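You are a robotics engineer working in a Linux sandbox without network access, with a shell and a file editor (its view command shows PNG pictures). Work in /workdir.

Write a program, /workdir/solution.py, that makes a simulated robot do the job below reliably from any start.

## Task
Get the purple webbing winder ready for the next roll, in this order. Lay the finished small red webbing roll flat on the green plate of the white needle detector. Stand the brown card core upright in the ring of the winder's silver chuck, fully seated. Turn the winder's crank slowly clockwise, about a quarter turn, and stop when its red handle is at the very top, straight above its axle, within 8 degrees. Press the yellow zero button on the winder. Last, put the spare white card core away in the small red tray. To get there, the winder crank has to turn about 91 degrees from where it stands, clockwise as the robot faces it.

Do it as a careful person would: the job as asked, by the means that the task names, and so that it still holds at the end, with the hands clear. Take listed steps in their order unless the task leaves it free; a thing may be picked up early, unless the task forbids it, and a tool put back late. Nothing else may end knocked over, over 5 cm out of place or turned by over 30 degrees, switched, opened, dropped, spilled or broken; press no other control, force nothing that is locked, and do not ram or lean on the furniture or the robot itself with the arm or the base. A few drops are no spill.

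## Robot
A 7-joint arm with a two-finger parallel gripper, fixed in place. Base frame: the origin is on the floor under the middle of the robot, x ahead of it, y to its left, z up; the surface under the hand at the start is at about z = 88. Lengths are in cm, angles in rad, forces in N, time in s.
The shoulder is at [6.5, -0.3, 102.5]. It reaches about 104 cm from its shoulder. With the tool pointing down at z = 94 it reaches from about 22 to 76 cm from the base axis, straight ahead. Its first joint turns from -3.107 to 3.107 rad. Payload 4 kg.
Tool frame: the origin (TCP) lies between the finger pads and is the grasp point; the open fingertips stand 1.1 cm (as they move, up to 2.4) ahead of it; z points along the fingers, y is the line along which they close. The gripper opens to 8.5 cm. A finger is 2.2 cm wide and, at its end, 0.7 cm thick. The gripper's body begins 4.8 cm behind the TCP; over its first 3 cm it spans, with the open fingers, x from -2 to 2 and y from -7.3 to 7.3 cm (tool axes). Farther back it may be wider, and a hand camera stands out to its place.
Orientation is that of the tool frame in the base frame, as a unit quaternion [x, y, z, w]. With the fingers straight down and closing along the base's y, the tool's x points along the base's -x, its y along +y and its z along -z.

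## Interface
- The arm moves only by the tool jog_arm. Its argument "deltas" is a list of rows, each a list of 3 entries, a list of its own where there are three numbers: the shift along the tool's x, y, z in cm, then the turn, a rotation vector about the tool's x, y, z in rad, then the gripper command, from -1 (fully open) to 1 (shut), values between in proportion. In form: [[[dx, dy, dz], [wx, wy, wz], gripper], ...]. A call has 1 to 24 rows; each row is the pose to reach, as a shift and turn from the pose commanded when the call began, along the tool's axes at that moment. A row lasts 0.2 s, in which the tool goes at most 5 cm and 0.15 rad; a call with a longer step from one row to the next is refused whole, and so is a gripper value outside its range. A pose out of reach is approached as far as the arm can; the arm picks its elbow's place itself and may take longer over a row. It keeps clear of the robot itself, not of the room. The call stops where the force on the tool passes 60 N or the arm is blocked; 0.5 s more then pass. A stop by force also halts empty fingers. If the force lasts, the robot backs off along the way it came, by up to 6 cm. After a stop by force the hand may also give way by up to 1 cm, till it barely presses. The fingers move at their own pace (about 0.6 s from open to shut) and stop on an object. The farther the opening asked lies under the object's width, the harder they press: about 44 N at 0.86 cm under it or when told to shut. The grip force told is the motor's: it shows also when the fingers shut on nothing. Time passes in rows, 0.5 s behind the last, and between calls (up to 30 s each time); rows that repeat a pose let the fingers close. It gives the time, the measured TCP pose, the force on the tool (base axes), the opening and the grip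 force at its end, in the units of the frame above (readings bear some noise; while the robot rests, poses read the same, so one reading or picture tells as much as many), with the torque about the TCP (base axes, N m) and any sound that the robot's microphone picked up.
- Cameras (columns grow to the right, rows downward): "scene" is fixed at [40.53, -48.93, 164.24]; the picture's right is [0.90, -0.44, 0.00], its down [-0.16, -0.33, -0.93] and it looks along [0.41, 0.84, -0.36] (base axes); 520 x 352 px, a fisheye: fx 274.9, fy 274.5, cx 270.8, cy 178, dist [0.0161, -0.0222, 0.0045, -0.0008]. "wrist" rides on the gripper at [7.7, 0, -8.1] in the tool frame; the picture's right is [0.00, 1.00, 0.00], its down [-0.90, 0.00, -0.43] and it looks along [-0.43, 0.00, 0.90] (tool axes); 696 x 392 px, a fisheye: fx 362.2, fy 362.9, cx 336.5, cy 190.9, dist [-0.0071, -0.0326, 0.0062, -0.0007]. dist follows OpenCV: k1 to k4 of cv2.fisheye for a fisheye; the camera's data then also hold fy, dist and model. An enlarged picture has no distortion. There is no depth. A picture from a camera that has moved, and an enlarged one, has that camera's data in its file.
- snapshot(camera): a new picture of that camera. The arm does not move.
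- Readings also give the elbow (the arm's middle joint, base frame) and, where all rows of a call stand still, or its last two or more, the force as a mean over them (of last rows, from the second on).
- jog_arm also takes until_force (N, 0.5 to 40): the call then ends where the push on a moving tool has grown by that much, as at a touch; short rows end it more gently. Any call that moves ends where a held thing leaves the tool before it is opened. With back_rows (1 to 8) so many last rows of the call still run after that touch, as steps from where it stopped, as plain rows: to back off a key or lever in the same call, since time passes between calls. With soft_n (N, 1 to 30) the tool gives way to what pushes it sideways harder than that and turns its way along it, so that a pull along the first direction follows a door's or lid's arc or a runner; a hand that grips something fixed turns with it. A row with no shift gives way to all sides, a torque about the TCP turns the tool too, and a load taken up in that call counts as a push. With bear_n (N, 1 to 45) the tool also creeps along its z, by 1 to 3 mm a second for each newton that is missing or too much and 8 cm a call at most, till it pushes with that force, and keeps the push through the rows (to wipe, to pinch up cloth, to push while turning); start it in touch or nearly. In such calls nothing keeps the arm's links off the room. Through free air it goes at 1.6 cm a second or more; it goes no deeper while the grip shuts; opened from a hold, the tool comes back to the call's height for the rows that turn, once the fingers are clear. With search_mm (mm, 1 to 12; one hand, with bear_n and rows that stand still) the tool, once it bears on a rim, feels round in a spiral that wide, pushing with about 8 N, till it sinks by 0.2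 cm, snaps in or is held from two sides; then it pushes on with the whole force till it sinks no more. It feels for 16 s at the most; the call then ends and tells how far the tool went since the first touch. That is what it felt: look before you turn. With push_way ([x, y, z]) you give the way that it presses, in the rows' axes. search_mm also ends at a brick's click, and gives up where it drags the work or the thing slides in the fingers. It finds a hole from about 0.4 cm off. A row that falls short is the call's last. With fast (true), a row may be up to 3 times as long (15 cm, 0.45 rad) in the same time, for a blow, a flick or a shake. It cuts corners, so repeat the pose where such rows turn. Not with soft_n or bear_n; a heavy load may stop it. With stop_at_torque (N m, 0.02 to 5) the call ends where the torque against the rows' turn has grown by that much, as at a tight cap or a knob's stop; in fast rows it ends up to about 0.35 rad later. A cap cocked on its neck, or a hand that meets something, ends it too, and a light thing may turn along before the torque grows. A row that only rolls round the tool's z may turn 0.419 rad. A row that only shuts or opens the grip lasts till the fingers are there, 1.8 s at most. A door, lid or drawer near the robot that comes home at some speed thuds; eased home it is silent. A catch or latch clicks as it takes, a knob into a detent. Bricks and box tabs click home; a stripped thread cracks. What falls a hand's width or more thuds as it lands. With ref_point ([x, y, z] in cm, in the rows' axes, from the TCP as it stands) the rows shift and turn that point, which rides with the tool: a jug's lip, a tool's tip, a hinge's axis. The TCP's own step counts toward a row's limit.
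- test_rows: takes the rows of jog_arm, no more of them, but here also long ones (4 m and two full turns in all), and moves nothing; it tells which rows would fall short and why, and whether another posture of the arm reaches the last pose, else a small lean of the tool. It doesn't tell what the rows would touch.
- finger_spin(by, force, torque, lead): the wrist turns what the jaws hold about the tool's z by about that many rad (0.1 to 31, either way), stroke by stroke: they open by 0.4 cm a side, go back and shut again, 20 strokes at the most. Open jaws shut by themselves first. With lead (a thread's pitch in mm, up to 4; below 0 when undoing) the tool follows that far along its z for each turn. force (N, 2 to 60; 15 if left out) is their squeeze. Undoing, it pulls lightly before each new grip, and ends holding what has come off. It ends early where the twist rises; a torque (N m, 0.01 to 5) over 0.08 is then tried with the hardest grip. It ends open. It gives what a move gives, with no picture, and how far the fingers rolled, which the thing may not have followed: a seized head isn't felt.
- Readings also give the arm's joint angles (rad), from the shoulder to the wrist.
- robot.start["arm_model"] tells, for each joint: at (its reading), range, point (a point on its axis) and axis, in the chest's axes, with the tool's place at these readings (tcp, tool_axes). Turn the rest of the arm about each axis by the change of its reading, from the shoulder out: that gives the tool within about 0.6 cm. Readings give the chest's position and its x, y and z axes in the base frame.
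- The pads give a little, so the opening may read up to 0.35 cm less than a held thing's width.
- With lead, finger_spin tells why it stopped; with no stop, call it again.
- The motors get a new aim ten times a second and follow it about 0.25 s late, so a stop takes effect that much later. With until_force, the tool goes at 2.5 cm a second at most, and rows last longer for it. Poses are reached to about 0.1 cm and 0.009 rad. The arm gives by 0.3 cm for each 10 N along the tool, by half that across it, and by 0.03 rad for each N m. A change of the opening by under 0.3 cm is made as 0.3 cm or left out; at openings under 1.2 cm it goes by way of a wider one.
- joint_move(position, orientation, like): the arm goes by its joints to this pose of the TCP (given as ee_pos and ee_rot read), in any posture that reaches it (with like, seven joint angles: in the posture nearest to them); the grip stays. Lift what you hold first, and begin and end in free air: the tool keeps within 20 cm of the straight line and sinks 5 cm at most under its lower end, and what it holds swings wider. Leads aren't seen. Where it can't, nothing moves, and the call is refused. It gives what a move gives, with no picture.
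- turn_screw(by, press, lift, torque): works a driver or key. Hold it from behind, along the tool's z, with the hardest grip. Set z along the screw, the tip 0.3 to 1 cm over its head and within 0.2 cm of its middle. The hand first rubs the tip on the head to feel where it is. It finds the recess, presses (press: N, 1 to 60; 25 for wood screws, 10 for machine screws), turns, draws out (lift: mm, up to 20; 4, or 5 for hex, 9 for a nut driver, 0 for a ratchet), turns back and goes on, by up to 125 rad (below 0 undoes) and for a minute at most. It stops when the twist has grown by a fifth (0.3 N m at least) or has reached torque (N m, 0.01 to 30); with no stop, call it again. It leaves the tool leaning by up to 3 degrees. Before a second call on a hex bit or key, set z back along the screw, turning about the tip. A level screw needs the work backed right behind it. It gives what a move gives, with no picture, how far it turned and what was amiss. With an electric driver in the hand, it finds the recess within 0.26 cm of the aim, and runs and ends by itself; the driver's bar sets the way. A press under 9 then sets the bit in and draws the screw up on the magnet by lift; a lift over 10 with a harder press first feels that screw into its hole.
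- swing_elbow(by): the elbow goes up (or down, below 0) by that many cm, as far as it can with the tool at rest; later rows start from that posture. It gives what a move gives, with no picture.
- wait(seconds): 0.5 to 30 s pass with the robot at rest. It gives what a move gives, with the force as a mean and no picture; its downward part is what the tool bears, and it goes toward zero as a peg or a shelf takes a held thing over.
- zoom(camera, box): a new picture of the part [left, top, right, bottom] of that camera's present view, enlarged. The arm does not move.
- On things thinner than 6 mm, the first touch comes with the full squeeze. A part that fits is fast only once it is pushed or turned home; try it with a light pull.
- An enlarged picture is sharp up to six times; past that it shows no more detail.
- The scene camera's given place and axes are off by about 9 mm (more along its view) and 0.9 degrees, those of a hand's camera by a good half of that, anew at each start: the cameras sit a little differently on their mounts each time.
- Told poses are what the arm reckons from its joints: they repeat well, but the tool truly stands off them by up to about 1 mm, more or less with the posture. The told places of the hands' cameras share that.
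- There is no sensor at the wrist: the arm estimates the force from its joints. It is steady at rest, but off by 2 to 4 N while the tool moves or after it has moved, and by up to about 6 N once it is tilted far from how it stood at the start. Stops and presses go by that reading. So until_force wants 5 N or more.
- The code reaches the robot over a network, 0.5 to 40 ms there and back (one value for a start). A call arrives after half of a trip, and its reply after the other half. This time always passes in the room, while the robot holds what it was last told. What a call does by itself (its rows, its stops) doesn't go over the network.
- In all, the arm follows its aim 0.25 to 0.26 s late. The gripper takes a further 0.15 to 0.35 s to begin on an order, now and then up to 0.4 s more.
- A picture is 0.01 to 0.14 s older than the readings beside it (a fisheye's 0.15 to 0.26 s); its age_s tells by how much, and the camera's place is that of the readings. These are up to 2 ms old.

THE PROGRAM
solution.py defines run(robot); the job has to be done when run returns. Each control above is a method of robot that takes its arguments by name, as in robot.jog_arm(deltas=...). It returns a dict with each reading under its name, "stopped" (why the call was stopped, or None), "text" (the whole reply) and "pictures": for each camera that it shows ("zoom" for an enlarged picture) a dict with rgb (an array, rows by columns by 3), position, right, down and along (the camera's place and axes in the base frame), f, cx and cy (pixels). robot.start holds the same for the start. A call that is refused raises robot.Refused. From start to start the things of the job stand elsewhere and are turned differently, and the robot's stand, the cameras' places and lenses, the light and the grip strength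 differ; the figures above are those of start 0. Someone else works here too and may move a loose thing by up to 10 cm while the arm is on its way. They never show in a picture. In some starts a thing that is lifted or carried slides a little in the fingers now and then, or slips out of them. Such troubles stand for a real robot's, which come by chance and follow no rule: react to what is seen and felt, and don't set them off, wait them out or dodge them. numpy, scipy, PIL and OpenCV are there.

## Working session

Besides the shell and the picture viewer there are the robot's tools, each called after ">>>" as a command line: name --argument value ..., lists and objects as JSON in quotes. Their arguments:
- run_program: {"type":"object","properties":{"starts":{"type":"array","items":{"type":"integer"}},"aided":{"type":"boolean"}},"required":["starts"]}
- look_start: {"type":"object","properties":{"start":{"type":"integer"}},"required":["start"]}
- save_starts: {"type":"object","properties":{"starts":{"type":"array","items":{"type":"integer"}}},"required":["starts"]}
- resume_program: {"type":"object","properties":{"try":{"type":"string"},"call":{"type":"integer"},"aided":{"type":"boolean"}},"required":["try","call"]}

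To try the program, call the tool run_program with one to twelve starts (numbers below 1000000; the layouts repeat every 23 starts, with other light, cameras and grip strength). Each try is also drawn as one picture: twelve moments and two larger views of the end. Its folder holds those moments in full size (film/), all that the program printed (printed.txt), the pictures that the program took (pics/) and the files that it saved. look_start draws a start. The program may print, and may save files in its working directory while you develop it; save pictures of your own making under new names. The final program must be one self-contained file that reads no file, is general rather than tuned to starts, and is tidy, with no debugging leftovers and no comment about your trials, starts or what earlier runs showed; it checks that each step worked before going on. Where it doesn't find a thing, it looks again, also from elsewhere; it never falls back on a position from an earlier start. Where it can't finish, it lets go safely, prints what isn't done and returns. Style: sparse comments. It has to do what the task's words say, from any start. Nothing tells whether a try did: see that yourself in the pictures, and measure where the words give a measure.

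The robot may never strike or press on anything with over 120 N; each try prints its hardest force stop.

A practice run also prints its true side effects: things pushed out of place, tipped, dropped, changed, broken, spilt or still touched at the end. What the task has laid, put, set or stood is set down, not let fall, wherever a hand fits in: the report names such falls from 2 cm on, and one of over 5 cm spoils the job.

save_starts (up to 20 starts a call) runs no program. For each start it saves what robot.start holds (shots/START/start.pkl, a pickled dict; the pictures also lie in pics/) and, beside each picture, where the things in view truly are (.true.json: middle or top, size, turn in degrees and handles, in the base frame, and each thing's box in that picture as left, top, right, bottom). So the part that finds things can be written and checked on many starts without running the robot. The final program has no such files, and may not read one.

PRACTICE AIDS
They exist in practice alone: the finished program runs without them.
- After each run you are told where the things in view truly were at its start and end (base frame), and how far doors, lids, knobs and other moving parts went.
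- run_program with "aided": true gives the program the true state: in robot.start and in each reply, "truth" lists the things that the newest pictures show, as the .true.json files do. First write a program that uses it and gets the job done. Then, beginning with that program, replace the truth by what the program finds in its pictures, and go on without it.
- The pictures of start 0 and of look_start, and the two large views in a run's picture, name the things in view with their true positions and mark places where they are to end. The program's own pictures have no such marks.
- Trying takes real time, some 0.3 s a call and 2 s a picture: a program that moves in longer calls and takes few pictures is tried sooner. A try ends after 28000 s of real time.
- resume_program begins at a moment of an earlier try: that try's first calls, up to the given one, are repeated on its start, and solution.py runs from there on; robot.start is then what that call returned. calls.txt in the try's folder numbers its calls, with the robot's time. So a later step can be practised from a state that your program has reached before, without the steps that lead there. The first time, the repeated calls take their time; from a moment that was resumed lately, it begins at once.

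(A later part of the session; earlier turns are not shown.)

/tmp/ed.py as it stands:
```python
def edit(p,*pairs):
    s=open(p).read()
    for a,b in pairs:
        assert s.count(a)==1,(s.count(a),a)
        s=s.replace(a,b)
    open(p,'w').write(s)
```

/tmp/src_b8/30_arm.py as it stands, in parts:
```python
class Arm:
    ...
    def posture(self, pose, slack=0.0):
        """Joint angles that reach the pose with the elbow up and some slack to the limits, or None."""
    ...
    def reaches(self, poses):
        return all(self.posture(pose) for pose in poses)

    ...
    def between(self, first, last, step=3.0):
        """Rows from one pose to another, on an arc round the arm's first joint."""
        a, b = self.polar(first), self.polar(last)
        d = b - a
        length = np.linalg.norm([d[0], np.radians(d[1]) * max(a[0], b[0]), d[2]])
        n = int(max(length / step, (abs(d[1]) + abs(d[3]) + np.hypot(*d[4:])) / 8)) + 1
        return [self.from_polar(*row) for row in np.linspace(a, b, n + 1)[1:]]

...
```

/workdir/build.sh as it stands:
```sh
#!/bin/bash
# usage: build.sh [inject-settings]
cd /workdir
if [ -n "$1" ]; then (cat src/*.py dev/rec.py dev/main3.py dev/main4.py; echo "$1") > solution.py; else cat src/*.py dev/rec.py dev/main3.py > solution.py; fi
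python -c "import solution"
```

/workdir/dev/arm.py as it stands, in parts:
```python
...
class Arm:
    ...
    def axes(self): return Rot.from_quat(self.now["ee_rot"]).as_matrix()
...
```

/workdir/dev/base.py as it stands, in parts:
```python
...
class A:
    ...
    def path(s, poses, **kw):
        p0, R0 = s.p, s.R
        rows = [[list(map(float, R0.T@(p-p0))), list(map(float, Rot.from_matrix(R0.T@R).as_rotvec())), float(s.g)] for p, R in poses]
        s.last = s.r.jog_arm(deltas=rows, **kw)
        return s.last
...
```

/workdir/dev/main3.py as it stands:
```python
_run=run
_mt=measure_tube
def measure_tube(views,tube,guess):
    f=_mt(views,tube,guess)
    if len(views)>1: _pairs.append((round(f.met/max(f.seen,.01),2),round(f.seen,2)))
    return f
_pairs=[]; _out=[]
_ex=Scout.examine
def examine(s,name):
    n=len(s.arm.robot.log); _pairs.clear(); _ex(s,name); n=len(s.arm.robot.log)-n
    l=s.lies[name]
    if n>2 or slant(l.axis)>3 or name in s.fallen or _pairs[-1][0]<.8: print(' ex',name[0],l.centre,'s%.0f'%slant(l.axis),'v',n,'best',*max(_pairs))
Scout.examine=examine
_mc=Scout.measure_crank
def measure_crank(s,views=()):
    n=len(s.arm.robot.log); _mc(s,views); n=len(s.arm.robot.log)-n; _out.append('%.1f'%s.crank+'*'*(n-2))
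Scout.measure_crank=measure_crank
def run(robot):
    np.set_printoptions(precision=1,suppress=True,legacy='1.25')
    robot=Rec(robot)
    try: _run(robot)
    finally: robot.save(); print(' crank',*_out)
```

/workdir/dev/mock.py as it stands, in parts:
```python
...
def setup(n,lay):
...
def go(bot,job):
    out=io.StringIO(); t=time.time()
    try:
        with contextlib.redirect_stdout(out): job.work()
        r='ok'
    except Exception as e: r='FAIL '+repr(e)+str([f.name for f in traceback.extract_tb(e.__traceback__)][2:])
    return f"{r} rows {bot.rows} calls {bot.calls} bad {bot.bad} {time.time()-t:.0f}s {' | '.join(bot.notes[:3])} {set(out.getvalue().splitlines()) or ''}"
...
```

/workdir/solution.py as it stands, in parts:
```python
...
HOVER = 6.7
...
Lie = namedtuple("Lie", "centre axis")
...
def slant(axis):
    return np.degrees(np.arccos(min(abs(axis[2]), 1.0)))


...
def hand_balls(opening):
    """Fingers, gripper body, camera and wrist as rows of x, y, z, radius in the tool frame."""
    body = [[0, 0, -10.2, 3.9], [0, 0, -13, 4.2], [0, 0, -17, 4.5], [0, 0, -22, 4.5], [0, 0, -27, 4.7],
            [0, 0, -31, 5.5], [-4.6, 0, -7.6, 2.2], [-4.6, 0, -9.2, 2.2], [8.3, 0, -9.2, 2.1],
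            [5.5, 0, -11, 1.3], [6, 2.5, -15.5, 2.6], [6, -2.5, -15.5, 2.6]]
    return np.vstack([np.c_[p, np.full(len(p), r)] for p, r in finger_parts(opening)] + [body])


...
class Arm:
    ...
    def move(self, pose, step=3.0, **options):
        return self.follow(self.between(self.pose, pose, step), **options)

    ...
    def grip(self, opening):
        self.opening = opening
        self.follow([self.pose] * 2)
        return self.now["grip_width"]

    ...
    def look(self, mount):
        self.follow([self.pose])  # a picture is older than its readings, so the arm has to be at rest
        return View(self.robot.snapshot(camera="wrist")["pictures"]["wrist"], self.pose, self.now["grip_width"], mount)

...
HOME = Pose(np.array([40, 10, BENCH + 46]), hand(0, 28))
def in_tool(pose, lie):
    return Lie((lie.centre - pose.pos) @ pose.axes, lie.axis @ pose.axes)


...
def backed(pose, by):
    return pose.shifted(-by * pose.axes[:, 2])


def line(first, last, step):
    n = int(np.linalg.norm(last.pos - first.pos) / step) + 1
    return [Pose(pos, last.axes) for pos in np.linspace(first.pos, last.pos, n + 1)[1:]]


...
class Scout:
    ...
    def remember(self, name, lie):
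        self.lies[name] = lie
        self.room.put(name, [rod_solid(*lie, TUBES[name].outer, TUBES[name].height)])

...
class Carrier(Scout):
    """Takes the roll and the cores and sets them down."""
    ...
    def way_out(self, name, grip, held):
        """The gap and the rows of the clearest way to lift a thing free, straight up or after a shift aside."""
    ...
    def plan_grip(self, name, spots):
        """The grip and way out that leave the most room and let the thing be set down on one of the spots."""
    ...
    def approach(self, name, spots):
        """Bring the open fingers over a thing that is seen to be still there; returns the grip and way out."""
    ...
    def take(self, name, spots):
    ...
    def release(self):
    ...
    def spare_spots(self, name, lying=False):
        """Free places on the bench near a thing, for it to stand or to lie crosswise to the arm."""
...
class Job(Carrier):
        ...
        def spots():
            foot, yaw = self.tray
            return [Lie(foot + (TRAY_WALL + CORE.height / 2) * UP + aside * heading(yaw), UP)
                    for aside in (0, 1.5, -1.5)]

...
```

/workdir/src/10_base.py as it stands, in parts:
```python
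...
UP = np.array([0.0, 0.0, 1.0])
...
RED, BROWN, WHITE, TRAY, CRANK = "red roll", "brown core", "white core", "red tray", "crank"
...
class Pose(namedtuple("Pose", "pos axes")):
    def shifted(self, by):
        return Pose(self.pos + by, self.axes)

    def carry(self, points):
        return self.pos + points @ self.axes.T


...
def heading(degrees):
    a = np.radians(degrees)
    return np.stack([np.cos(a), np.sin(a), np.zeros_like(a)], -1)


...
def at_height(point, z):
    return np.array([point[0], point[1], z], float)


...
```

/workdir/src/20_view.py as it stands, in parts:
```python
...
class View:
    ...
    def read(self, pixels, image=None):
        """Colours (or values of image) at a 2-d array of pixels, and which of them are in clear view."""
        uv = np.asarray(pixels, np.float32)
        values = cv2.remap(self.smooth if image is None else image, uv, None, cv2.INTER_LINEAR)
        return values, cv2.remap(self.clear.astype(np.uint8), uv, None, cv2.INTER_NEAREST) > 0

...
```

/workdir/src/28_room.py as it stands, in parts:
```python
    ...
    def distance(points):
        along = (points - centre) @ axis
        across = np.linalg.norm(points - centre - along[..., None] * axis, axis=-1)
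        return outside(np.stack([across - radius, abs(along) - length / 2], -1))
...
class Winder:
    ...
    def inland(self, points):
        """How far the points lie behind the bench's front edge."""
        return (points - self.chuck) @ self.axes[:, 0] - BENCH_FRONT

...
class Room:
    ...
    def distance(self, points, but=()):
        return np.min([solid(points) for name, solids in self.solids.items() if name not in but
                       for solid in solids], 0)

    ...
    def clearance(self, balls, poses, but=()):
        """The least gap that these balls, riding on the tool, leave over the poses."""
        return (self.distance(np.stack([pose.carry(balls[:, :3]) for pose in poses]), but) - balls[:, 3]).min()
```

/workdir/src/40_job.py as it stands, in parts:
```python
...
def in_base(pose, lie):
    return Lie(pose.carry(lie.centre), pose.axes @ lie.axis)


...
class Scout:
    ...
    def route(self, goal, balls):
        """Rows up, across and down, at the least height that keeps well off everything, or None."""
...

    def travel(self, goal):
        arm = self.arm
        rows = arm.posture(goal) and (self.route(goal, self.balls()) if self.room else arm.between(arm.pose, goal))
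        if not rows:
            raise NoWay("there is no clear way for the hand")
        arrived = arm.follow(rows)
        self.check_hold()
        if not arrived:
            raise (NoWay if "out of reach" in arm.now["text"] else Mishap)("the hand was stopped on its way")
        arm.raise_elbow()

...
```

>>> resume_program --try "032_start84067" --call 148 --aided true

```text
start 84067: the program ran to its end; ended at 294 s after 17 calls; force stops 2, the hardest at 65 N; side effects: core is still touched; picture: runs/037_start84067/film.png
truly, at the start (base frame, cm): small webbing roll middle [55.8, 32.0, 101.8], turned 179.0 degrees; needle detector plate top [71.8, -13.0, 94.3], turned -90.0 degrees; card core middle [47.6, 53.9, 90.7], turned 170.0 degrees; winder chuck top [55.8, 32.0, 99.4], turned -1.0 degrees; winder crank middle [44.1, 36.0, 97.4], turned to 88.9 degrees (shut 0.0, open 360.0); webbing winder zero button middle [70.8, 32.0, 104.5], slid to -0.0 (shut 0.0, open 0.4); card core middle [28.5, 48.0, 90.7], turned -151.0 degrees; red tray middle [35.3, 6.0, 90.7], turned -60.0 degrees
truly, at the end (base frame, cm): small webbing roll middle [69.6, -13.3, 95.5], turned 136.0 degrees; needle detector plate top [71.8, -13.0, 94.3], turned -90.0 degrees; card core middle [55.9, 32.2, 102.1], turned -40.0 degrees; winder chuck top [55.8, 32.0, 99.4], turned 146.0 degrees; winder crank middle [44.1, 28.6, 99.8], turned to 235.8 degrees (shut 0.0, open 360.0); card core middle [39.5, 16.2, 97.4], turned -119.0 degrees; red tray middle [35.3, 6.0, 90.7], turned -60.0 degrees; winder chuck middle [55.8, 32.0, 99.5], turned to 235.8 degrees (shut 0.0, open 360.0)
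truly, parts that move: winder crank turns from 0 (shut) to 360 (open) degrees: 88.9 at the start, 88.6 to 246.1 on the way, 235.8 at the end; webbing winder zero button slides from 0 (shut) to 4 (open) mm: -0 at the start, -0 to 4 on the way, -0 at the end; winder chuck turns from 0 (shut) to 360 (open) degrees: 88.9 at the start, 88.6 to 246.1 on the way, 235.8 at the end; counting scale sample button slides from 0 (shut) to 4 (open) mm: -0 at the start, -0 to -0 on the way, -0 at the end; detector gain dial turns from 0 (shut) to 140 (open) degrees: 0 at the start, 0 to 0 on the way, 0 at the end; needle detector power switch turns from 0 (shut) to 90 (open) degrees: 0 at the start, 0 to 0 on the way, 0 at the end; sample size dial turns from 0 (shut) to 140 (open) degrees: 0 at the start, 0 to 0 on the way, 0 at the end; supply platter turns from 0 (shut) to 360 (open) degrees: -0 at the start, -71.7 to -0 on the way, -71.7 at the end
280.0 [33.19, 37.69, 99.94] 0.95 None [([35.2, 37.1, 97.5], 0)]
280.7 [33.88, 36.36, 99.96] 0.95 None [([35.9, 35.8, 97.5], 0)]
281.4 [34.4, 35.11, 99.97] 0.95 None [([36.4, 34.6, 97.6], 0)]
282.1 [35.06, 33.64, 100.05] 0.95 None [([37.0, 33.1, 97.6], 1)]
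282.8 [35.42, 32.35, 100.12] 0.95 None [([37.4, 31.8, 97.7], 0)]
283.5 [35.96, 31.14, 100.11] 0.95 None [([37.9, 30.6, 97.7], 0)]
284.2 [35.9, 30.53, 99.83] 0.95 None [([37.9, 30.0, 97.4], 1)]
284.9 [35.84, 30.01, 99.49] 1.0 None [([37.7, 29.6, 96.9], 3)]
285.8 [35.86, 29.89, 99.24] 1.0 stopped in row 2: the force on the tool passed its limit at 65 N (the readings are from after the stop); the commanded pose is now the measured one [([37.7, 29.5, 96.7], 5)]
287.2 [35.77, 29.67, 99.11] 1.0 stopped in row 2: the arm was blocked (hand on something outside); the commanded pose is now the measured one [([37.6, 29.4, 96.5], 7)]
288.4 [35.77, 29.49, 99.04] 1.04 stopped in row 2: the force on the tool passed its limit at 62 N (the readings are from after the stop); the commanded pose is now the measured one [([37.6, 29.4, 96.3], 9)]
289.5 [37.3, 23.22, 100.65] 0.83 None [([39.3, 22.4, 97.5], 6)]
290.2 [37.71, 21.76, 100.47] 0.83 None [([39.7, 20.9, 97.3], 7)]
290.9 [37.62, 20.57, 100.45] 0.83 None [([39.6, 19.7, 97.3], 7)]
291.6 [37.69, 19.37, 100.56] 0.8 None [([39.7, 18.6, 97.4], 5)]
292.3 [37.6, 18.06, 100.51] 0.8 None [([39.6, 17.3, 97.3], 5)]
293.0 [37.49, 16.96, 100.6] 0.8 None [([39.5, 16.2, 97.4], 5)]
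294.1 [37.48, 16.99, 100.59] 0.8 None [([39.5, 16.2, 97.4], 5)]
```

```bash
cd /workdir; ./build.sh; cat > dev/mock_carry.py <<'E'
exec(open('/workdir/dev/mock.py').read().split("if __name__")[0])
def one(n):
    bot,job=setup(n,L[n]); out=[]; fo=job.arm.follow; path={}
    def follow(poses,**k):
        if job.hold: path.setdefault(job.hold.name,[]).extend(in_base(p,job.hold.lie).centre for p in poses)
        if job.hold: path[job.hold.name+'room']=dict(job.room.solids)
        return fo(poses,**k)
    job.arm.follow=follow; r=go(bot,job)
    for name in (BROWN,WHITE):
        P=np.array(path[name]); job.room.solids=path[name+'room']; L_=np.r_[0,np.linalg.norm(np.diff(P,axis=0),axis=1)]
        over=np.array([job.room.distance(np.linspace(at_height(p,89),p,14),['bench','clutter',TRAY]).min()<2.8 for p in P])
        out.append(f'{name[0]} top {P[:,2].max()-90.75:4.1f} len {L_.sum():3.0f} over {L_[over].sum():3.0f} inland {job.winder.inland(P).min():4.1f}')
    return f'{n:2} {r[:2]} '+' | '.join(out)
from multiprocessing import Pool
with Pool(2) as p:
    for o in p.imap(one,range(23)): print(o)
E
OMP_NUM_THREADS=1 python dev/mock_carry.py
```

```text
 0 ok b top 16.4 len  48 over  20 inland 10.7 | w top 19.8 len 116 over  28 inland 13.1
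 1 ok b top 16.4 len  56 over  25 inland  3.4 | w top 19.8 len 106 over  31 inland 14.0
 2 ok b top 16.4 len  45 over  26 inland 19.0 | w top 19.8 len  86 over   8 inland  3.7
 3 ok b top 16.4 len  57 over  26 inland  8.6 | w top 19.8 len  82 over  17 inland 11.1
 4 ok b top 16.4 len  48 over  27 inland 15.1 | w top 19.8 len  88 over  36 inland 12.8
 5 ok b top 16.4 len  51 over  27 inland 12.8 | w top 19.8 len  84 over  20 inland 15.5
 6 ok b top 16.4 len  51 over  27 inland 13.2 | w top 19.8 len 115 over  27 inland  6.9
 7 ok b top 16.4 len  38 over  23 inland 16.0 | w top 19.8 len 113 over  29 inland  5.4
 8 ok b top 16.4 len  57 over  28 inland  3.4 | w top 19.9 len  79 over  42 inland  7.9
 9 ok b top 16.4 len  47 over  29 inland  9.6 | w top 19.8 len 103 over   8 inland  7.5
10 ok b top 16.4 len  47 over  30 inland  9.5 | w top 19.8 len  84 over  21 inland 10.1
11 ok b top 16.4 len  48 over  30 inland  8.4 | w top 19.8 len  74 over  21 inland 14.0
12 ok b top 16.4 len  47 over  21 inland  8.1 | w top 19.8 len  86 over  19 inland  8.1
13 ok b top 16.4 len  51 over  31 inland  5.8 | w top 19.8 len  75 over   8 inland  7.2
14 ok b top 16.4 len  52 over  29 inland  3.5 | w top 19.8 len  93 over  28 inland 14.1
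15 ok b top 16.4 len  48 over  29 inland  8.2 | w top 19.9 len  90 over  38 inland  9.0
16 ok b top 16.4 len  42 over  21 inland 11.3 | w top 19.8 len  81 over  30 inland 17.5
17 ok b top 16.4 len  45 over  25 inland 13.1 | w top 19.8 len 103 over  19 inland  4.5
18 ok b top 16.4 len  51 over  36 inland 20.8 | w top 19.8 len  64 over   9 inland 12.0
19 ok b top 16.4 len  59 over  35 inland  2.6 | w top 19.8 len  75 over   8 inland 11.4
20 ok b top 16.4 len  39 over  22 inland 16.2 | w top 19.8 len 105 over  18 inland  5.5
21 ok b top 16.4 len  58 over  28 inland  3.6 | w top  9.9 len  45 over   0 inland  9.6
22 ok b top 16.4 len  52 over  28 inland  9.4 | w top 19.8 len  95 over  23 inland  5.5
```

```bash
cd /workdir; cp -r src /tmp/src_b9; cat > /tmp/e8.py <<'E'
exec(open('/tmp/ed.py').read())
edit('/workdir/src/40_job.py',
('''    def travel(self, goal):
        arm = self.arm
        rows = arm.posture(goal) and (self.route(goal, self.balls()) if self.room else arm.between(arm.pose, goal))
''','''    def detour(self, goal, balls):
        """Level rows that take the held thing round an obstacle instead of high over it, or None."""
        arm, start = self.arm, self.arm.pose
        first, last = (Pose(at_height(pose.pos, max(start.pos[2], goal.pos[2] + 1.5)), pose.axes)
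                       for pose in (start, goal))
        tight = min(arm.between(first, last), key=lambda pose: self.room.clearance(balls, [pose.shifted(4 * UP)]))
        ends = arm.between(start, first, 1) + arm.between(last, goal, 1)
        if self.room.clearance(balls, [tight.shifted(4 * UP)]) > 2.3 or self.room.clearance(balls, ends) < 0.7:
            return None
        for by, way in product(range(3, 25, 2), range(0, 360, 30)):
            via = tight.shifted(by * heading(way))
            across = arm.between(first, via) + [via] + arm.between(via, last)
            if (self.winder.inland(via.carry(self.hold.lie.centre)) > 5 and self.room.clearance(balls, [via]) > 2
                    and arm.reaches(across) and self.room.clearance(balls, across[:1]) > 1
                    and self.room.clearance(balls, across[1:]) > 2):
                return arm.between(start, first) + [first] + across + [last] + arm.between(last, goal)
        return None

    def travel(self, goal):
        arm, balls = self.arm, self.balls()
        rows = arm.posture(goal) and (self.hold and self.detour(goal, balls)
                                      or (self.route(goal, balls) if self.room else arm.between(arm.pose, goal)))
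'''))
E
python /tmp/e8.py; time OMP_NUM_THREADS=1 python dev/mock_carry.py
```

```text
 0 ok b top 16.4 len  48 over  20 inland 10.7 | w top 19.8 len 116 over  28 inland 13.1
 1 ok b top 16.4 len  56 over  25 inland  3.4 | w top 19.8 len 106 over  31 inland 14.0
 2 ok b top 16.4 len  45 over  26 inland 19.0 | w top  9.3 len  63 over   0 inland  3.7
 3 ok b top 16.4 len  57 over  26 inland  8.6 | w top  9.3 len  62 over   0 inland  7.4
 4 ok b top 16.4 len  48 over  27 inland 15.1 | w top 19.8 len  88 over  36 inland 12.8
 5 ok b top 16.4 len  51 over  27 inland 12.8 | w top 19.8 len  84 over  20 inland 15.5
 6 ok b top 16.4 len  51 over  27 inland 13.2 | w top 19.8 len 115 over  27 inland  6.9
 7 ok b top 16.4 len  38 over  23 inland 16.0 | w top 19.8 len 113 over  29 inland  5.4
 8 ok b top 16.4 len  57 over  28 inland  3.4 | w top  9.4 len  74 over  14 inland  5.9
 9 ok b top 16.4 len  47 over  29 inland  9.6 | w top  9.3 len  85 over   0 inland  6.7
10 ok b top 16.4 len  47 over  30 inland  9.5 | w top  9.3 len  64 over   0 inland  5.8
11 ok b top 16.4 len  48 over  30 inland  8.4 | w top  9.3 len  58 over   0 inland  6.7
12 ok b top 16.4 len  47 over  21 inland  8.1 | w top 19.8 len  86 over  19 inland  8.1
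13 ok b top 16.4 len  51 over  31 inland  5.8 | w top  9.3 len  56 over   0 inland  6.4
14 ok b top 16.4 len  52 over  29 inland  3.5 | w top 19.8 len  93 over  28 inland 14.1
15 ok b top 16.4 len  48 over  29 inland  8.2 | w top 19.9 len  90 over  38 inland  9.0
16 ok b top 16.4 len  42 over  21 inland 11.3 | w top 19.8 len  81 over  30 inland 17.5
17 ok b top 16.4 len  45 over  25 inland 13.1 | w top 19.8 len 103 over  19 inland  4.5
18 ok b top 16.4 len  51 over  36 inland 20.8 | w top 19.8 len  64 over   9 inland 12.0
19 ok b top 16.4 len  59 over  35 inland  2.6 | w top  9.3 len  59 over   0 inland  6.5
20 ok b top 16.4 len  39 over  22 inland 16.2 | w top 19.8 len 105 over  18 inland  5.5
21 ok b top 16.4 len  58 over  28 inland  3.6 | w top  9.9 len  45 over   0 inland  9.6
22 ok b top 16.4 len  52 over  28 inland  9.4 | w top  9.3 len  74 over   0 inland  5.5
real	1m36.422s
user	3m3.634s
sys	0m0.893s
```

```bash
cd /workdir; cat > /tmp/e9.py <<'E'
s=open('/workdir/src/40_job.py').read()
a=s.index('    def detour(self'); b=s.index('    def travel(self')
s=s[:a]+'''    def detour(self, goal, balls):
        """Level rows that take the held thing round the front of an obstacle instead of high over it, or None."""
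        def gap(*poses):
            return self.room.clearance(balls, poses)

        arm, start, front = self.arm, self.arm.pose, -self.winder.axes[:, 0]
        first, last = (Pose(at_height(pose.pos, max(start.pos[2], goal.pos[2] + 1.5)), pose.axes)
                       for pose in (start, goal))
        up, direct, down = arm.between(start, first, 1), arm.between(first, last), arm.between(last, goal, 1)
        if gap(*(pose.shifted(4 * UP) for pose in direct)) > 2.3 or gap(*up, *down) < 0.7:
            return None
        steps, bulge = np.arange(1, len(direct) + 1), np.zeros(len(direct))
        for step, pose in zip(steps, direct[:-1]):
            by = next((by for by in range(30) if gap(pose.shifted(by * front)) > 2), 30)
            bulge = np.maximum(bulge, np.interp(steps, [0, step, steps[-1]], [0, by, 0]))
        stops = [first] + [pose.shifted(by * front) for pose, by in zip(direct, bulge)]
        across = [row for pair in zip(stops, stops[1:]) for row in arm.between(*pair, 3.3)]
        inland = [self.winder.inland(row.carry(self.hold.lie.centre)) for row in [start] + across]
        if arm.reaches(across) and gap(*across) > min(1.6, gap(first) - 0.2) and min(inland) >= min(4.5, inland[0] - 1):
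            return [first, first] + across + [last, goal]
        return None

'''+s[b:]
open('/workdir/src/40_job.py','w').write(s)
E
python /tmp/e9.py; time OMP_NUM_THREADS=1 python dev/mock_carry.py
```

```text
 0 ok b top 16.4 len  48 over  20 inland 10.7 | w top  9.3 len  90 over   0 inland  8.2
 1 ok b top 16.4 len  56 over  25 inland  3.4 | w top  9.3 len  91 over   2 inland  8.3
 2 ok b top 16.4 len  45 over  26 inland 19.0 | w top  9.3 len  63 over   0 inland  3.7
 3 ok b top 16.4 len  57 over  26 inland  8.6 | w top  9.3 len  61 over   0 inland  8.4
 4 ok b top 16.4 len  48 over  27 inland 15.1 | w top  9.3 len  84 over  16 inland  8.2
 5 ok b top 16.4 len  51 over  27 inland 12.8 | w top  9.3 len  68 over   0 inland  8.0
 6 ok b top 16.4 len  51 over  27 inland 13.2 | w top  9.3 len  95 over   0 inland  6.9
 7 ok b top 16.4 len  38 over  23 inland 16.0 | w top  9.3 len  85 over   0 inland  5.4
 8 ok b top 16.4 len  57 over  28 inland  3.4 | w top  9.4 len  71 over  23 inland  7.8
 9 ok b top 16.4 len  47 over  29 inland  9.6 | w top  9.3 len  84 over   0 inland  7.5
10 ok b top 16.4 len  47 over  30 inland  9.5 | w top  9.3 len  62 over   0 inland  8.6
11 ok b top 16.4 len  48 over  30 inland  8.4 | w top  9.3 len  57 over   0 inland  8.2
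12 ok b top 16.4 len  47 over  21 inland  8.1 | w top  9.3 len  71 over   0 inland  8.1
13 ok b top 16.4 len  51 over  31 inland  5.8 | w top  9.3 len  55 over   0 inland  7.2
14 ok b top 16.4 len  52 over  29 inland  3.5 | w top  9.3 len  77 over   0 inland  7.1
15 ok b top 16.4 len  48 over  29 inland  8.2 | w top 19.9 len  90 over  38 inland  9.0
16 ok b top 16.4 len  42 over  21 inland 11.3 | w top  9.3 len  72 over   0 inland  8.5
17 ok b top 16.4 len  45 over  25 inland 13.1 | w top  9.3 len  78 over   0 inland  4.5
18 ok b top 16.4 len  51 over  36 inland 20.8 | w top 19.8 len  64 over   9 inland 12.0
19 ok b top 16.4 len  59 over  35 inland  2.6 | w top  9.3 len  57 over   0 inland  8.3
20 ok b top 16.4 len  39 over  22 inland 16.2 | w top  9.3 len  80 over   0 inland  5.5
21 ok b top 16.4 len  58 over  28 inland  3.6 | w top  9.9 len  45 over   0 inland  9.6
22 ok b top 16.4 len  52 over  28 inland  9.4 | w top  9.3 len  71 over   0 inland  5.5
real	1m26.706s
user	2m46.538s
sys	0m0.795s
```

```bash
cd /workdir; cat > dev/main5.py <<'E'
_put=Carrier.put
_moves=set()
def dev_move(job,name,spots):
    arm,old,room=job.arm,job.lies[name],job.room
    old=None
    job.approach(name,spots); old=job.lies[name]; arm.move(backed(arm.pose,4))
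    for k in range(3000):
        p=old.centre+_rng.uniform(4.5,10 if k<600 else 16)*heading(_rng.uniform(0,360))
        if job.winder.inland(p)<2.5: continue
        col=np.array([p+z*UP for z in (-2.5,0,2.5)])
        gap=room.distance(col,[name,'bench']).min()-2.61; top=room.distance(p+6*UP,[name,'bench','clutter'])
        if gap<0.25 or gap>0.9 and top>2.2: continue
        job.remember(name,Lie(p,UP))
        try: grip,rows=Carrier.plan_grip(job,name,job.spare_spots(name))
        except NoWay: continue
        finally: job.remember(name,old)
        src=grip._replace(pose=grip.pose.shifted(old.centre-p)); way=[backed(src.pose,b) for b in (0,2,4,HOVER)]
        out=job.way_out(name,src,in_tool(src.pose,old))
        if arm.reaches(way) and room.clearance(hand_balls(grip.opening),way,[name,'bench'])>0.3 and out[0]>0.2 and job.route(way[-1],hand_balls(grip.opening)): break
    else: print(' no move for',name); return
    arm.opening=grip.opening; job.travel(way[-1]); job.approach=lambda *a:(src,out[1])
    try: job.take(name,None)
    finally: del job.approach
    job.travel(rows[-1]); arm.follow(rows[::-1]); job.lower_=None
    arm.follow(line(arm.pose,grip.pose.shifted(-0.2*UP),0.2),until_force=7); job.release(); arm.move(backed(grip.pose,HOVER))
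    job.travel(HOME); job.remember(name,old); job.unsure.discard(name)
    print(' moved',name[0],old.centre[:2],'->',p[:2],'rel',(p-job.winder.chuck)[:2],'gap %.1f top %.1f'%(gap,top),'side' if grip.squeeze else '')
def put(job,name,spots,in_tray=False):
    if name in _moves and not job.hold and slant(job.lies[name].axis)<3:
        _moves.discard(name); dev_move(job,name,spots())
    return _put(job,name,spots,in_tray)
Carrier.put=put
_run3=run
def run(robot):
    global _rng
    _rng=np.random.default_rng(int(robot.start['pictures']['wrist']['rgb'].sum())+SEED); _moves.update((BROWN,WHITE))
    _run3(robot)
E
(cat src/*.py dev/rec.py dev/main3.py dev/main5.py; echo "SEED=0") > solution.py; python -c "import solution"
```

```text
(no output)
```

>>> run_program --starts '[3036,3037,3043,3045,3046,3051,3054,3056]' --aided true

```text
start 3036: the program ran to its end; ended at 344 s after 158 calls; force stops 0; side effects: none; picture: runs/038_start3036/film.png
truly, at the start (base frame, cm): small webbing roll middle [55.8, 27.0, 101.8], turned 179.0 degrees; needle detector plate top [71.8, -18.0, 94.3], turned -90.0 degrees; card core middle [39.4, 30.4, 90.7], turned 159.0 degrees; winder chuck top [55.8, 27.0, 99.4], turned -1.0 degrees; winder crank middle [44.1, 31.0, 97.4], turned to 88.9 degrees (shut 0.0, open 360.0); card core middle [38.0, 44.0, 90.7], turned -85.0 degrees; red tray middle [37.9, -23.1, 90.7], turned -12.0 degrees; winder chuck middle [55.8, 27.0, 99.5], turned to 88.9 degrees (shut 0.0, open 360.0)
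truly, at the end (base frame, cm): small webbing roll middle [69.9, -17.9, 95.5], turned 149.0 degrees; needle detector plate top [71.8, -18.0, 94.3], turned -90.0 degrees; card core middle [56.0, 26.9, 102.1], turned -2.0 degrees; winder chuck top [55.8, 27.0, 99.4], turned 90.0 degrees; winder crank middle [44.1, 27.0, 101.5], turned to 180.3 degrees (shut 0.0, open 360.0); webbing winder zero button middle [70.8, 27.0, 104.5], slid to -0.0 (shut 0.0, open 0.4); card core middle [38.0, -22.9, 91.1], turned 153.0 degrees; red tray middle [37.9, -23.1, 90.7], turned -12.0 degrees; winder chuck middle [55.8, 27.0, 99.5], turned to 180.3 degrees (shut 0.0, open 360.0)
truly, parts that move: winder crank turns from 0 (shut) to 360 (open) degrees: 88.9 at the start, 88.8 to 180.3 on the way, 180.3 at the end; winder chuck turns from 0 (shut) to 360 (open) degrees: 88.9 at the start, 88.8 to 180.3 on the way, 180.3 at the end; webbing winder zero button slides from 0 (shut) to 4 (open) mm: -0 at the start, -0 to 4 on the way, -0 at the end; counting scale sample button slides from 0 (shut) to 4 (open) mm: -0 at the start, -0 to -0 on the way, -0 at the end; sample size dial turns from 0 (shut) to 140 (open) degrees: 0 at the start, 0 to 0 on the way, 0 at the end; winder chuck turns from 0 (shut) to 360 (open) degrees: 88.9 at the start, 88.8 to 180.3 on the way, 180.3 at the end; detector gain dial turns from 0 (shut) to 140 (open) degrees: 0 at the start, 0 to 0 on the way, 0 at the end; needle detector power switch turns from 0 (shut) to 90 (open) degrees: 0 at the start, 0 to 0 on the way, 0 at the end
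 no move for brown core
 moved w [38. 44.] -> [43.2 39.8] rel [-12.6  12.7] gap 0.3 top 7.4 
 crank 1.3 -0.0 89.4 89.1

start 3037: the program ran to its end; ended at 375 s after 197 calls; force stops 0; side effects: none; picture: runs/038_start3037/film.png
truly, at the start (base frame, cm): small webbing roll middle [60.8, 22.0, 101.8], turned 179.0 degrees; needle detector plate top [76.8, -23.0, 94.3], turned -90.0 degrees; card core middle [33.2, 39.5, 90.7], turned -131.0 degrees; winder chuck top [60.8, 22.0, 99.4], turned -1.0 degrees; winder crank middle [49.1, 26.0, 97.4], turned to 88.9 degrees (shut 0.0, open 360.0); webbing winder zero button middle [75.8, 22.0, 104.5], slid to -0.0 (shut 0.0, open 0.4); card core middle [54.4, 40.8, 90.7], turned -68.0 degrees; red tray middle [43.8, -22.5, 90.7], turned -113.0 degrees; winder chuck middle [60.8, 22.0, 99.5], turned to 88.9 degrees (shut 0.0, open 360.0)
truly, at the end (base frame, cm): small webbing roll middle [70.9, -23.3, 95.5], turned 88.0 degrees; needle detector plate top [76.8, -23.0, 94.3], turned -90.0 degrees; card core middle [60.9, 22.0, 102.1], turned -74.0 degrees; winder chuck top [60.8, 22.0, 99.4], turned 93.0 degrees; winder crank middle [49.1, 21.8, 101.5], turned to 182.9 degrees (shut 0.0, open 360.0); webbing winder zero button middle [75.8, 22.0, 104.5], slid to -0.0 (shut 0.0, open 0.4); card core middle [44.0, -22.5, 91.1], turned -143.0 degrees; red tray middle [43.8, -22.5, 90.7], turned -113.0 degrees; winder chuck middle [60.8, 22.0, 99.5], turned to 182.9 degrees (shut 0.0, open 360.0)
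truly, parts that move: winder crank turns from 0 (shut) to 360 (open) degrees: 88.9 at the start, 88.6 to 182.9 on the way, 182.9 at the end; webbing winder zero button slides from 0 (shut) to 4 (open) mm: -0 at the start, -0 to 4 on the way, -0 at the end; winder chuck turns from 0 (shut) to 360 (open) degrees: 88.9 at the start, 88.6 to 182.9 on the way, 182.9 at the end; counting scale sample button slides from 0 (shut) to 4 (open) mm: -0 at the start, -0 to -0 on the way, -0 at the end; sample size dial turns from 0 (shut) to 140 (open) degrees: 0 at the start, 0 to 0 on the way, 0 at the end; detector gain dial turns from 0 (shut) to 140 (open) degrees: 0 at the start, 0 to 0 on the way, 0 at the end; needle detector power switch turns from 0 (shut) to 90 (open) degrees: 0 at the start, 0 to 0 on the way, 0 at the end; supply platter turns from 0 (shut) to 360 (open) degrees: -0 at the start, -73.1 to -0 on the way, -73.1 at the end
 moved b [33.1 39.5] -> [35.7 47.8] rel [-25.2  25.8] gap 0.7 top 17.7 
Trying again: the fingers missed the brown core.
 ex b [ 60.7  21.9 102.2] s3 v 2 best 0.8 1.0
 moved w [54.4 40.8] -> [50.8 36.1] rel [-10.   14.1] gap 0.3 top 7.4 
 ex b [ 60.9  22.1 102.2] s0 v 2 best 0.75 1.0
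 crank 1.1 -0.5 -0.9 91.1 91.2

start 3043: the program ran to its end; ended at 515 s after 267 calls; force stops 0; side effects: none; picture: runs/038_start3043/film.png
truly, at the start (base frame, cm): small webbing roll middle [50.8, 27.0, 101.8], turned 179.0 degrees; needle detector plate top [66.8, -18.0, 94.3], turned -90.0 degrees; card core middle [35.8, 23.4, 90.7], turned 30.0 degrees; winder chuck top [50.8, 27.0, 99.4], turned -1.0 degrees; winder crank middle [39.1, 31.0, 97.4], turned to 88.9 degrees (shut 0.0, open 360.0); webbing winder zero button middle [65.8, 27.0, 104.5], slid to -0.0 (shut 0.0, open 0.4); card core middle [25.2, 52.5, 90.7], turned -107.0 degrees; red tray middle [33.7, -10.3, 90.7], turned -109.0 degrees; winder chuck middle [50.8, 27.0, 99.5], turned to 88.9 degrees (shut 0.0, open 360.0); needle detector power switch middle [80.7, -2.0, 101.5], turned to 0.0 degrees (shut 0.0, open 90.0)
truly, at the end (base frame, cm): small webbing roll middle [64.8, -17.7, 95.5], turned 135.0 degrees; needle detector plate top [66.8, -18.0, 94.3], turned -90.0 degrees; card core middle [51.0, 27.1, 102.1], turned 78.0 degrees; winder chuck top [50.8, 27.0, 99.4], turned 93.0 degrees; winder crank middle [39.1, 26.8, 101.5], turned to 182.5 degrees (shut 0.0, open 360.0); webbing winder zero button middle [65.8, 27.0, 104.5], slid to -0.0 (shut 0.0, open 0.4); card core middle [33.6, -10.0, 91.1], turned 132.0 degrees; red tray middle [33.7, -10.3, 90.7], turned -109.0 degrees; winder chuck middle [50.8, 27.0, 99.5], turned to 182.5 degrees (shut 0.0, open 360.0)
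truly, parts that move: winder crank turns from 0 (shut) to 360 (open) degrees: 88.9 at the start, 88.8 to 182.5 on the way, 182.5 at the end; webbing winder zero button slides from 0 (shut) to 4 (open) mm: -0 at the start, -0 to 4 on the way, -0 at the end; winder chuck turns from 0 (shut) to 360 (open) degrees: 88.9 at the start, 88.8 to 182.5 on the way, 182.5 at the end; needle detector power switch turns from 0 (shut) to 90 (open) degrees: 0 at the start, 0 to 0 on the way, 0 at the end; counting scale sample button slides from 0 (shut) to 4 (open) mm: -0 at the start, -0 to -0 on the way, -0 at the end; detector gain dial turns from 0 (shut) to 140 (open) degrees: 0 at the start, 0 to 0 on the way, 0 at the end; sample size dial turns from 0 (shut) to 140 (open) degrees: 0 at the start, 0 to 0 on the way, 0 at the end; supply platter turns from 0 (shut) to 360 (open) degrees: -0 at the start, -72.4 to -0 on the way, -72.4 at the end
Trying again: the red roll slipped out of the fingers.
 ex r [ 62.9 -17.   95.5] s0 v 2 best 0.94 1.0
Trying again: the red roll slipped out of the fingers.
 ex r [ 64.7 -17.6  95.5] s0 v 2 best 0.96 1.0
 moved b [35.8 23.4] -> [37.5 28.2] rel [-13.3   1.2] gap 0.7 top 3.7 
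Trying again: the brown core slipped out of the fingers.
 ex b [38.4 26.4 91.4] s21 v 2 best 0.93 0.98
 ex b [ 50.7  26.8 102. ] s3 v 2 best 0.9 1.0
 moved w [25.2 52.4] -> [30.4 54. ] rel [-20.4  27. ] gap 0.4 top 20.0 
Trying again: the white core slipped out of the fingers.
 ex w [28.5 34.5 90.7] s0 v 2 best 0.92 1.0
 ex b [ 50.8  27.  102. ] s5 v 2 best 0.88 1.0
 ex b [ 50.8  27.  102.1] s4 v 2 best 0.84 1.0
 crank 0.6 -1.8 -1.6 -1.2 -1.4 90.9 90.9 90.9

start 3045: the program ran to its end; ended at 371 s after 174 calls; force stops 0; side effects: none; picture: runs/038_start3045/film.png
truly, at the start (base frame, cm): small webbing roll middle [60.8, 32.0, 101.8], turned 179.0 degrees; needle detector plate top [76.8, -13.0, 94.3], turned -90.0 degrees; card core middle [41.4, 36.4, 90.7], turned -135.0 degrees; winder chuck top [60.8, 32.0, 99.4], turned -1.0 degrees; winder crank middle [49.1, 36.0, 97.4], turned to 88.9 degrees (shut 0.0, open 360.0); webbing winder zero button middle [75.8, 32.0, 104.5], slid to -0.0 (shut 0.0, open 0.4); card core middle [42.6, 56.6, 90.7], turned -132.0 degrees; red tray middle [37.3, -6.6, 90.7], turned -33.0 degrees; winder chuck middle [60.8, 32.0, 99.5], turned to 88.9 degrees (shut 0.0, open 360.0)
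truly, at the end (base frame, cm): small webbing roll middle [74.4, -12.9, 95.5], turned -179.0 degrees; needle detector plate top [76.8, -13.0, 94.3], turned -90.0 degrees; card core middle [60.8, 31.9, 102.1], turned -53.0 degrees; winder chuck top [60.8, 32.0, 99.4], turned 90.0 degrees; winder crank middle [49.1, 32.0, 101.5], turned to 180.0 degrees (shut 0.0, open 360.0); webbing winder zero button middle [75.8, 32.0, 104.5], slid to -0.0 (shut 0.0, open 0.4); card core middle [37.1, -6.6, 91.1], turned -132.0 degrees; red tray middle [37.3, -6.6, 90.7], turned -33.0 degrees; winder chuck middle [60.8, 32.0, 99.5], turned to 180.0 degrees (shut 0.0, open 360.0)
truly, parts that move: winder crank turns from 0 (shut) to 360 (open) degrees: 88.9 at the start, 87.9 to 180.1 on the way, 180 at the end; webbing winder zero button slides from 0 (shut) to 4 (open) mm: -0 at the start, -0 to 4 on the way, -0 at the end; winder chuck turns from 0 (shut) to 360 (open) degrees: 88.9 at the start, 87.9 to 180.1 on the way, 180 at the end; counting scale sample button slides from 0 (shut) to 4 (open) mm: -0 at the start, -0 to -0 on the way, -0 at the end; detector gain dial turns from 0 (shut) to 140 (open) degrees: 0 at the start, 0 to 0 on the way, 0 at the end; needle detector power switch turns from 0 (shut) to 90 (open) degrees: 0 at the start, 0 to 0 on the way, 0 at the end; sample size dial turns from 0 (shut) to 140 (open) degrees: 0 at the start, 0 to 0 on the way, 0 at the end; supply platter turns from 0 (shut) to 360 (open) degrees: -0 at the start, -71.7 to -0 on the way, -71.7 at the end
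 moved b [41.3 36.4] -> [47.3 33.2] rel [-13.4   1.2] gap 0.8 top 3.4 
 moved w [42.6 56.7] -> [51.2 61.1] rel [-9.4 29.1] gap 0.4 top 19.0 
 crank -1.9 -2.2 90.8 90.8

start 3046: the program ran to its end; ended at 350 s after 169 calls; force stops 0; side effects: none; picture: runs/038_start3046/film.png
truly, at the start (base frame, cm): small webbing roll middle [50.8, 27.0, 101.8], turned 179.0 degrees; needle detector plate top [66.8, -18.0, 94.3], turned -90.0 degrees; card core middle [31.3, 30.9, 90.7], turned -77.0 degrees; winder chuck top [50.8, 27.0, 99.4], turned -1.0 degrees; winder crank middle [39.1, 31.0, 97.4], turned to 88.9 degrees (shut 0.0, open 360.0); webbing winder zero button middle [65.8, 27.0, 104.5], slid to -0.0 (shut 0.0, open 0.4); card core middle [29.9, 39.6, 90.7], turned 20.0 degrees; red tray middle [38.5, -0.2, 90.7], turned 96.0 degrees; winder chuck middle [50.8, 27.0, 99.5], turned to 88.9 degrees (shut 0.0, open 360.0)
truly, at the end (base frame, cm): small webbing roll middle [64.5, -17.8, 95.5], turned 135.0 degrees; needle detector plate top [66.8, -18.0, 94.3], turned -90.0 degrees; card core middle [50.9, 27.0, 102.1], turned 5.0 degrees; winder chuck top [50.8, 27.0, 99.4], turned 91.0 degrees; winder crank middle [39.1, 26.9, 101.5], turned to 181.1 degrees (shut 0.0, open 360.0); webbing winder zero button middle [65.8, 27.0, 104.5], slid to -0.0 (shut 0.0, open 0.4); card core middle [38.3, -0.4, 91.1], turned -41.0 degrees; red tray middle [38.5, -0.2, 90.7], turned 96.0 degrees; winder chuck middle [50.8, 27.0, 99.5], turned to 181.1 degrees (shut 0.0, open 360.0)
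truly, parts that move: winder crank turns from 0 (shut) to 360 (open) degrees: 88.9 at the start, 88.5 to 181.1 on the way, 181.1 at the end; webbing winder zero button slides from 0 (shut) to 4 (open) mm: -0 at the start, -0 to 4 on the way, -0 at the end; winder chuck turns from 0 (shut) to 360 (open) degrees: 88.9 at the start, 88.5 to 181.1 on the way, 181.1 at the end; counting scale sample button slides from 0 (shut) to 4 (open) mm: -0 at the start, -0 to -0 on the way, -0 at the end; detector gain dial turns from 0 (shut) to 140 (open) degrees: 0 at the start, 0 to 0 on the way, 0 at the end; needle detector power switch turns from 0 (shut) to 90 (open) degrees: 0 at the start, 0 to 0 on the way, 0 at the end; sample size dial turns from 0 (shut) to 140 (open) degrees: 0 at the start, 0 to 0 on the way, 0 at the end; supply platter turns from 0 (shut) to 360 (open) degrees: -0 at the start, -70.6 to -0 on the way, -70.6 at the end
 moved b [31.3 31. ] -> [37.3 28.5] rel [-13.4   1.5] gap 0.8 top 3.0 
 moved w [29.9 39.7] -> [22.3 45.1] rel [-28.4  18.1] gap 0.5 top 20.7 
 crank -1.8 -2.3 90.3 90.5

start 3051: the program ran to its end; ended at 381 s after 188 calls; force stops 0; side effects: none; picture: runs/038_start3051/film.png
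truly, at the start (base frame, cm): small webbing roll middle [60.8, 22.0, 101.8], turned 179.0 degrees; needle detector plate top [76.8, -23.0, 94.3], turned -90.0 degrees; card core middle [40.0, 27.5, 90.7], turned 76.0 degrees; winder crank middle [49.1, 26.0, 97.4], turned to 88.9 degrees (shut 0.0, open 360.0); webbing winder zero button middle [75.8, 22.0, 104.5], slid to -0.0 (shut 0.0, open 0.4); card core middle [65.6, 36.8, 90.7], turned 170.0 degrees; red tray middle [38.8, -6.3, 90.7], turned 38.0 degrees; winder chuck middle [60.8, 22.0, 99.5], turned to 88.9 degrees (shut 0.0, open 360.0)
truly, at the end (base frame, cm): small webbing roll middle [70.6, -23.0, 95.5], turned -180.0 degrees; needle detector plate top [76.8, -23.0, 94.3], turned -90.0 degrees; card core middle [60.7, 21.8, 102.1], turned 156.0 degrees; winder chuck top [60.8, 22.0, 99.4], turned 90.0 degrees; winder crank middle [49.1, 22.0, 101.5], turned to 179.9 degrees (shut 0.0, open 360.0); webbing winder zero button middle [75.8, 22.0, 104.5], slid to -0.0 (shut 0.0, open 0.4); card core middle [38.8, -6.6, 91.1], turned 98.0 degrees; red tray middle [38.8, -6.3, 90.7], turned 38.0 degrees; winder chuck middle [60.8, 22.0, 99.5], turned to 179.9 degrees (shut 0.0, open 360.0)
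truly, parts that move: winder crank turns from 0 (shut) to 360 (open) degrees: 88.9 at the start, 87.5 to 179.9 on the way, 179.9 at the end; webbing winder zero button slides from 0 (shut) to 4 (open) mm: -0 at the start, -0 to 4 on the way, -0 at the end; winder chuck turns from 0 (shut) to 360 (open) degrees: 88.9 at the start, 88.8 to 179.9 on the way, 179.9 at the end; winder chuck turns from 0 (shut) to 360 (open) degrees: 88.9 at the start, 87.5 to 179.9 on the way, 179.9 at the end; counting scale sample button slides from 0 (shut) to 4 (open) mm: -0 at the start, -0 to -0 on the way, -0 at the end; sample size dial turns from 0 (shut) to 140 (open) degrees: 0 at the start, 0 to 0 on the way, 0 at the end; detector gain dial turns from 0 (shut) to 140 (open) degrees: 0 at the start, 0 to 0 on the way, 0 at the end; needle detector power switch turns from 0 (shut) to 90 (open) degrees: 0 at the start, 0 to 0 on the way, 0 at the end
 moved b [40.  27.5] -> [44.7 31. ] rel [-16.1   9.1] gap 1.3 top 1.7 
Trying again: the brown core slipped out of the fingers.
 ex b [43.3 33.8 90.7] s0 v 2 best 0.83 0.97
 moved w [65.6 36.7] -> [73.6 36.3] rel [12.8 14.3] gap 0.4 top 7.4 
 crank 0.1 -1.8 -1.8 90.0 90.0

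start 3054: the program ran to its end; ended at 430 s after 217 calls; force stops 0; side effects: none; picture: runs/038_start3054/film.png
truly, at the start (base frame, cm): small webbing roll middle [60.8, 27.0, 101.8], turned 179.0 degrees; needle detector plate top [76.8, -18.0, 94.3], turned -90.0 degrees; card core middle [55.0, 56.7, 90.7], turned -28.0 degrees; winder chuck top [60.8, 27.0, 99.4], turned -1.0 degrees; winder crank middle [49.1, 31.0, 97.4], turned to 88.9 degrees (shut 0.0, open 360.0); card core middle [49.5, 47.6, 90.7], turned 40.0 degrees; red tray middle [41.8, 22.0, 90.7], turned 109.0 degrees
truly, at the end (base frame, cm): small webbing roll middle [72.5, -17.8, 95.5], turned 178.0 degrees; needle detector plate top [76.8, -18.0, 94.3], turned -90.0 degrees; card core middle [60.8, 26.9, 102.1], turned 47.0 degrees; winder chuck top [60.8, 27.0, 99.4], turned 92.0 degrees; winder crank middle [49.1, 26.8, 101.5], turned to 182.2 degrees (shut 0.0, open 360.0); webbing winder zero button middle [75.8, 27.0, 104.5], slid to -0.0 (shut 0.0, open 0.4); card core middle [42.4, 20.4, 91.1], turned 176.0 degrees; red tray middle [41.8, 22.0, 90.7], turned 109.0 degrees; winder chuck middle [60.8, 27.0, 99.5], turned to 182.2 degrees (shut 0.0, open 360.0)
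truly, parts that move: winder crank turns from 0 (shut) to 360 (open) degrees: 88.9 at the start, 88.7 to 182.2 on the way, 182.2 at the end; winder chuck turns from 0 (shut) to 360 (open) degrees: 88.9 at the start, 88.7 to 182.2 on the way, 182.2 at the end; webbing winder zero button slides from 0 (shut) to 4 (open) mm: -0 at the start, -0 to 4 on the way, -0 at the end; counting scale sample button slides from 0 (shut) to 4 (open) mm: -0 at the start, -0 to -0 on the way, -0 at the end; sample size dial turns from 0 (shut) to 140 (open) degrees: 0 at the start, 0 to 0 on the way, 0 at the end; winder chuck turns from 0 (shut) to 360 (open) degrees: 88.9 at the start, 88.7 to 182.2 on the way, 182.2 at the end; detector gain dial turns from 0 (shut) to 140 (open) degrees: 0 at the start, 0 to 0 on the way, 0 at the end; needle detector power switch turns from 0 (shut) to 90 (open) degrees: 0 at the start, 0 to 0 on the way, 0 at the end
 moved b [54.8 56.9] -> [52.8 61.5] rel [-7.8 34.3] gap 0.9 top 12.1 
 moved w [49.3 47.8] -> [52.8 41.3] rel [-7.8 14.1] gap 0.3 top 7.4 
 ex w [52.6 41.5 90.9] s5 v 2 best 0.92 1.0
Trying again: the white core slipped out of the fingers.
 ex w [46.1 33.9 90.7] s0 v 2 best 0.91 0.98
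 ex b [ 60.4  27.  102.1] s3 v 2 best 0.9 1.0
 crank -0.1 -1.6 93.4 93.4 91.0

start 3056: the program ran to its end; ended at 388 s after 183 calls; force stops 0; side effects: none; picture: runs/038_start3056/film.png
truly, at the start (base frame, cm): small webbing roll middle [55.8, 27.0, 101.8], turned 179.0 degrees; needle detector plate top [71.8, -18.0, 94.3], turned -90.0 degrees; card core middle [43.0, 26.8, 90.7], turned 132.0 degrees; winder chuck top [55.8, 27.0, 99.4], turned -1.0 degrees; winder crank middle [44.1, 31.0, 97.4], turned to 88.9 degrees (shut 0.0, open 360.0); card core middle [30.3, 44.5, 90.7], turned -67.0 degrees; red tray middle [39.0, -13.4, 90.7], turned 169.0 degrees; winder chuck middle [55.8, 27.0, 99.5], turned to 88.9 degrees (shut 0.0, open 360.0); detector test card middle [43.4, -39.0, 88.4], turned -90.0 degrees
truly, at the end (base frame, cm): small webbing roll middle [69.6, -18.1, 95.5], turned 133.0 degrees; needle detector plate top [71.8, -18.0, 94.3], turned -90.0 degrees; card core middle [56.1, 27.0, 102.1], turned -144.0 degrees; winder chuck top [55.8, 27.0, 99.4], turned 92.0 degrees; winder crank middle [44.1, 26.9, 101.5], turned to 181.7 degrees (shut 0.0, open 360.0); webbing winder zero button middle [70.8, 27.0, 104.5], slid to -0.0 (shut 0.0, open 0.4); card core middle [39.0, -13.5, 91.1], turned 158.0 degrees; red tray middle [39.0, -13.4, 90.7], turned 169.0 degrees; winder chuck middle [55.8, 27.0, 99.5], turned to 181.7 degrees (shut 0.0, open 360.0)
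truly, parts that move: winder crank turns from 0 (shut) to 360 (open) degrees: 88.9 at the start, 88.6 to 181.7 on the way, 181.7 at the end; winder chuck turns from 0 (shut) to 360 (open) degrees: 88.9 at the start, 88.6 to 181.7 on the way, 181.7 at the end; webbing winder zero button slides from 0 (shut) to 4 (open) mm: -0 at the start, -0 to 4 on the way, -0 at the end; counting scale sample button slides from 0 (shut) to 4 (open) mm: -0 at the start, -0 to -0 on the way, -0 at the end; winder chuck turns from 0 (shut) to 360 (open) degrees: 88.9 at the start, 88.6 to 181.7 on the way, 181.7 at the end; detector gain dial turns from 0 (shut) to 140 (open) degrees: 0 at the start, 0 to 0 on the way, 0 at the end; needle detector power switch turns from 0 (shut) to 90 (open) degrees: 0 at the start, 0 to 0 on the way, 0 at the end; sample size dial turns from 0 (shut) to 140 (open) degrees: 0 at the start, 0 to 0 on the way, 0 at the end
 moved b [43.  26.8] -> [37.1 32.5] rel [-18.6   5.7] gap 0.6 top 1.1 
 moved w [30.3 44.5] -> [28.4 52.7] rel [-27.3  25.9] gap 0.4 top 23.6 
 ex b [ 56.   26.9 102.1] s0 v 6 best 0.84 1.0
 crank 0.3 -2.3 91.6 91.3
```

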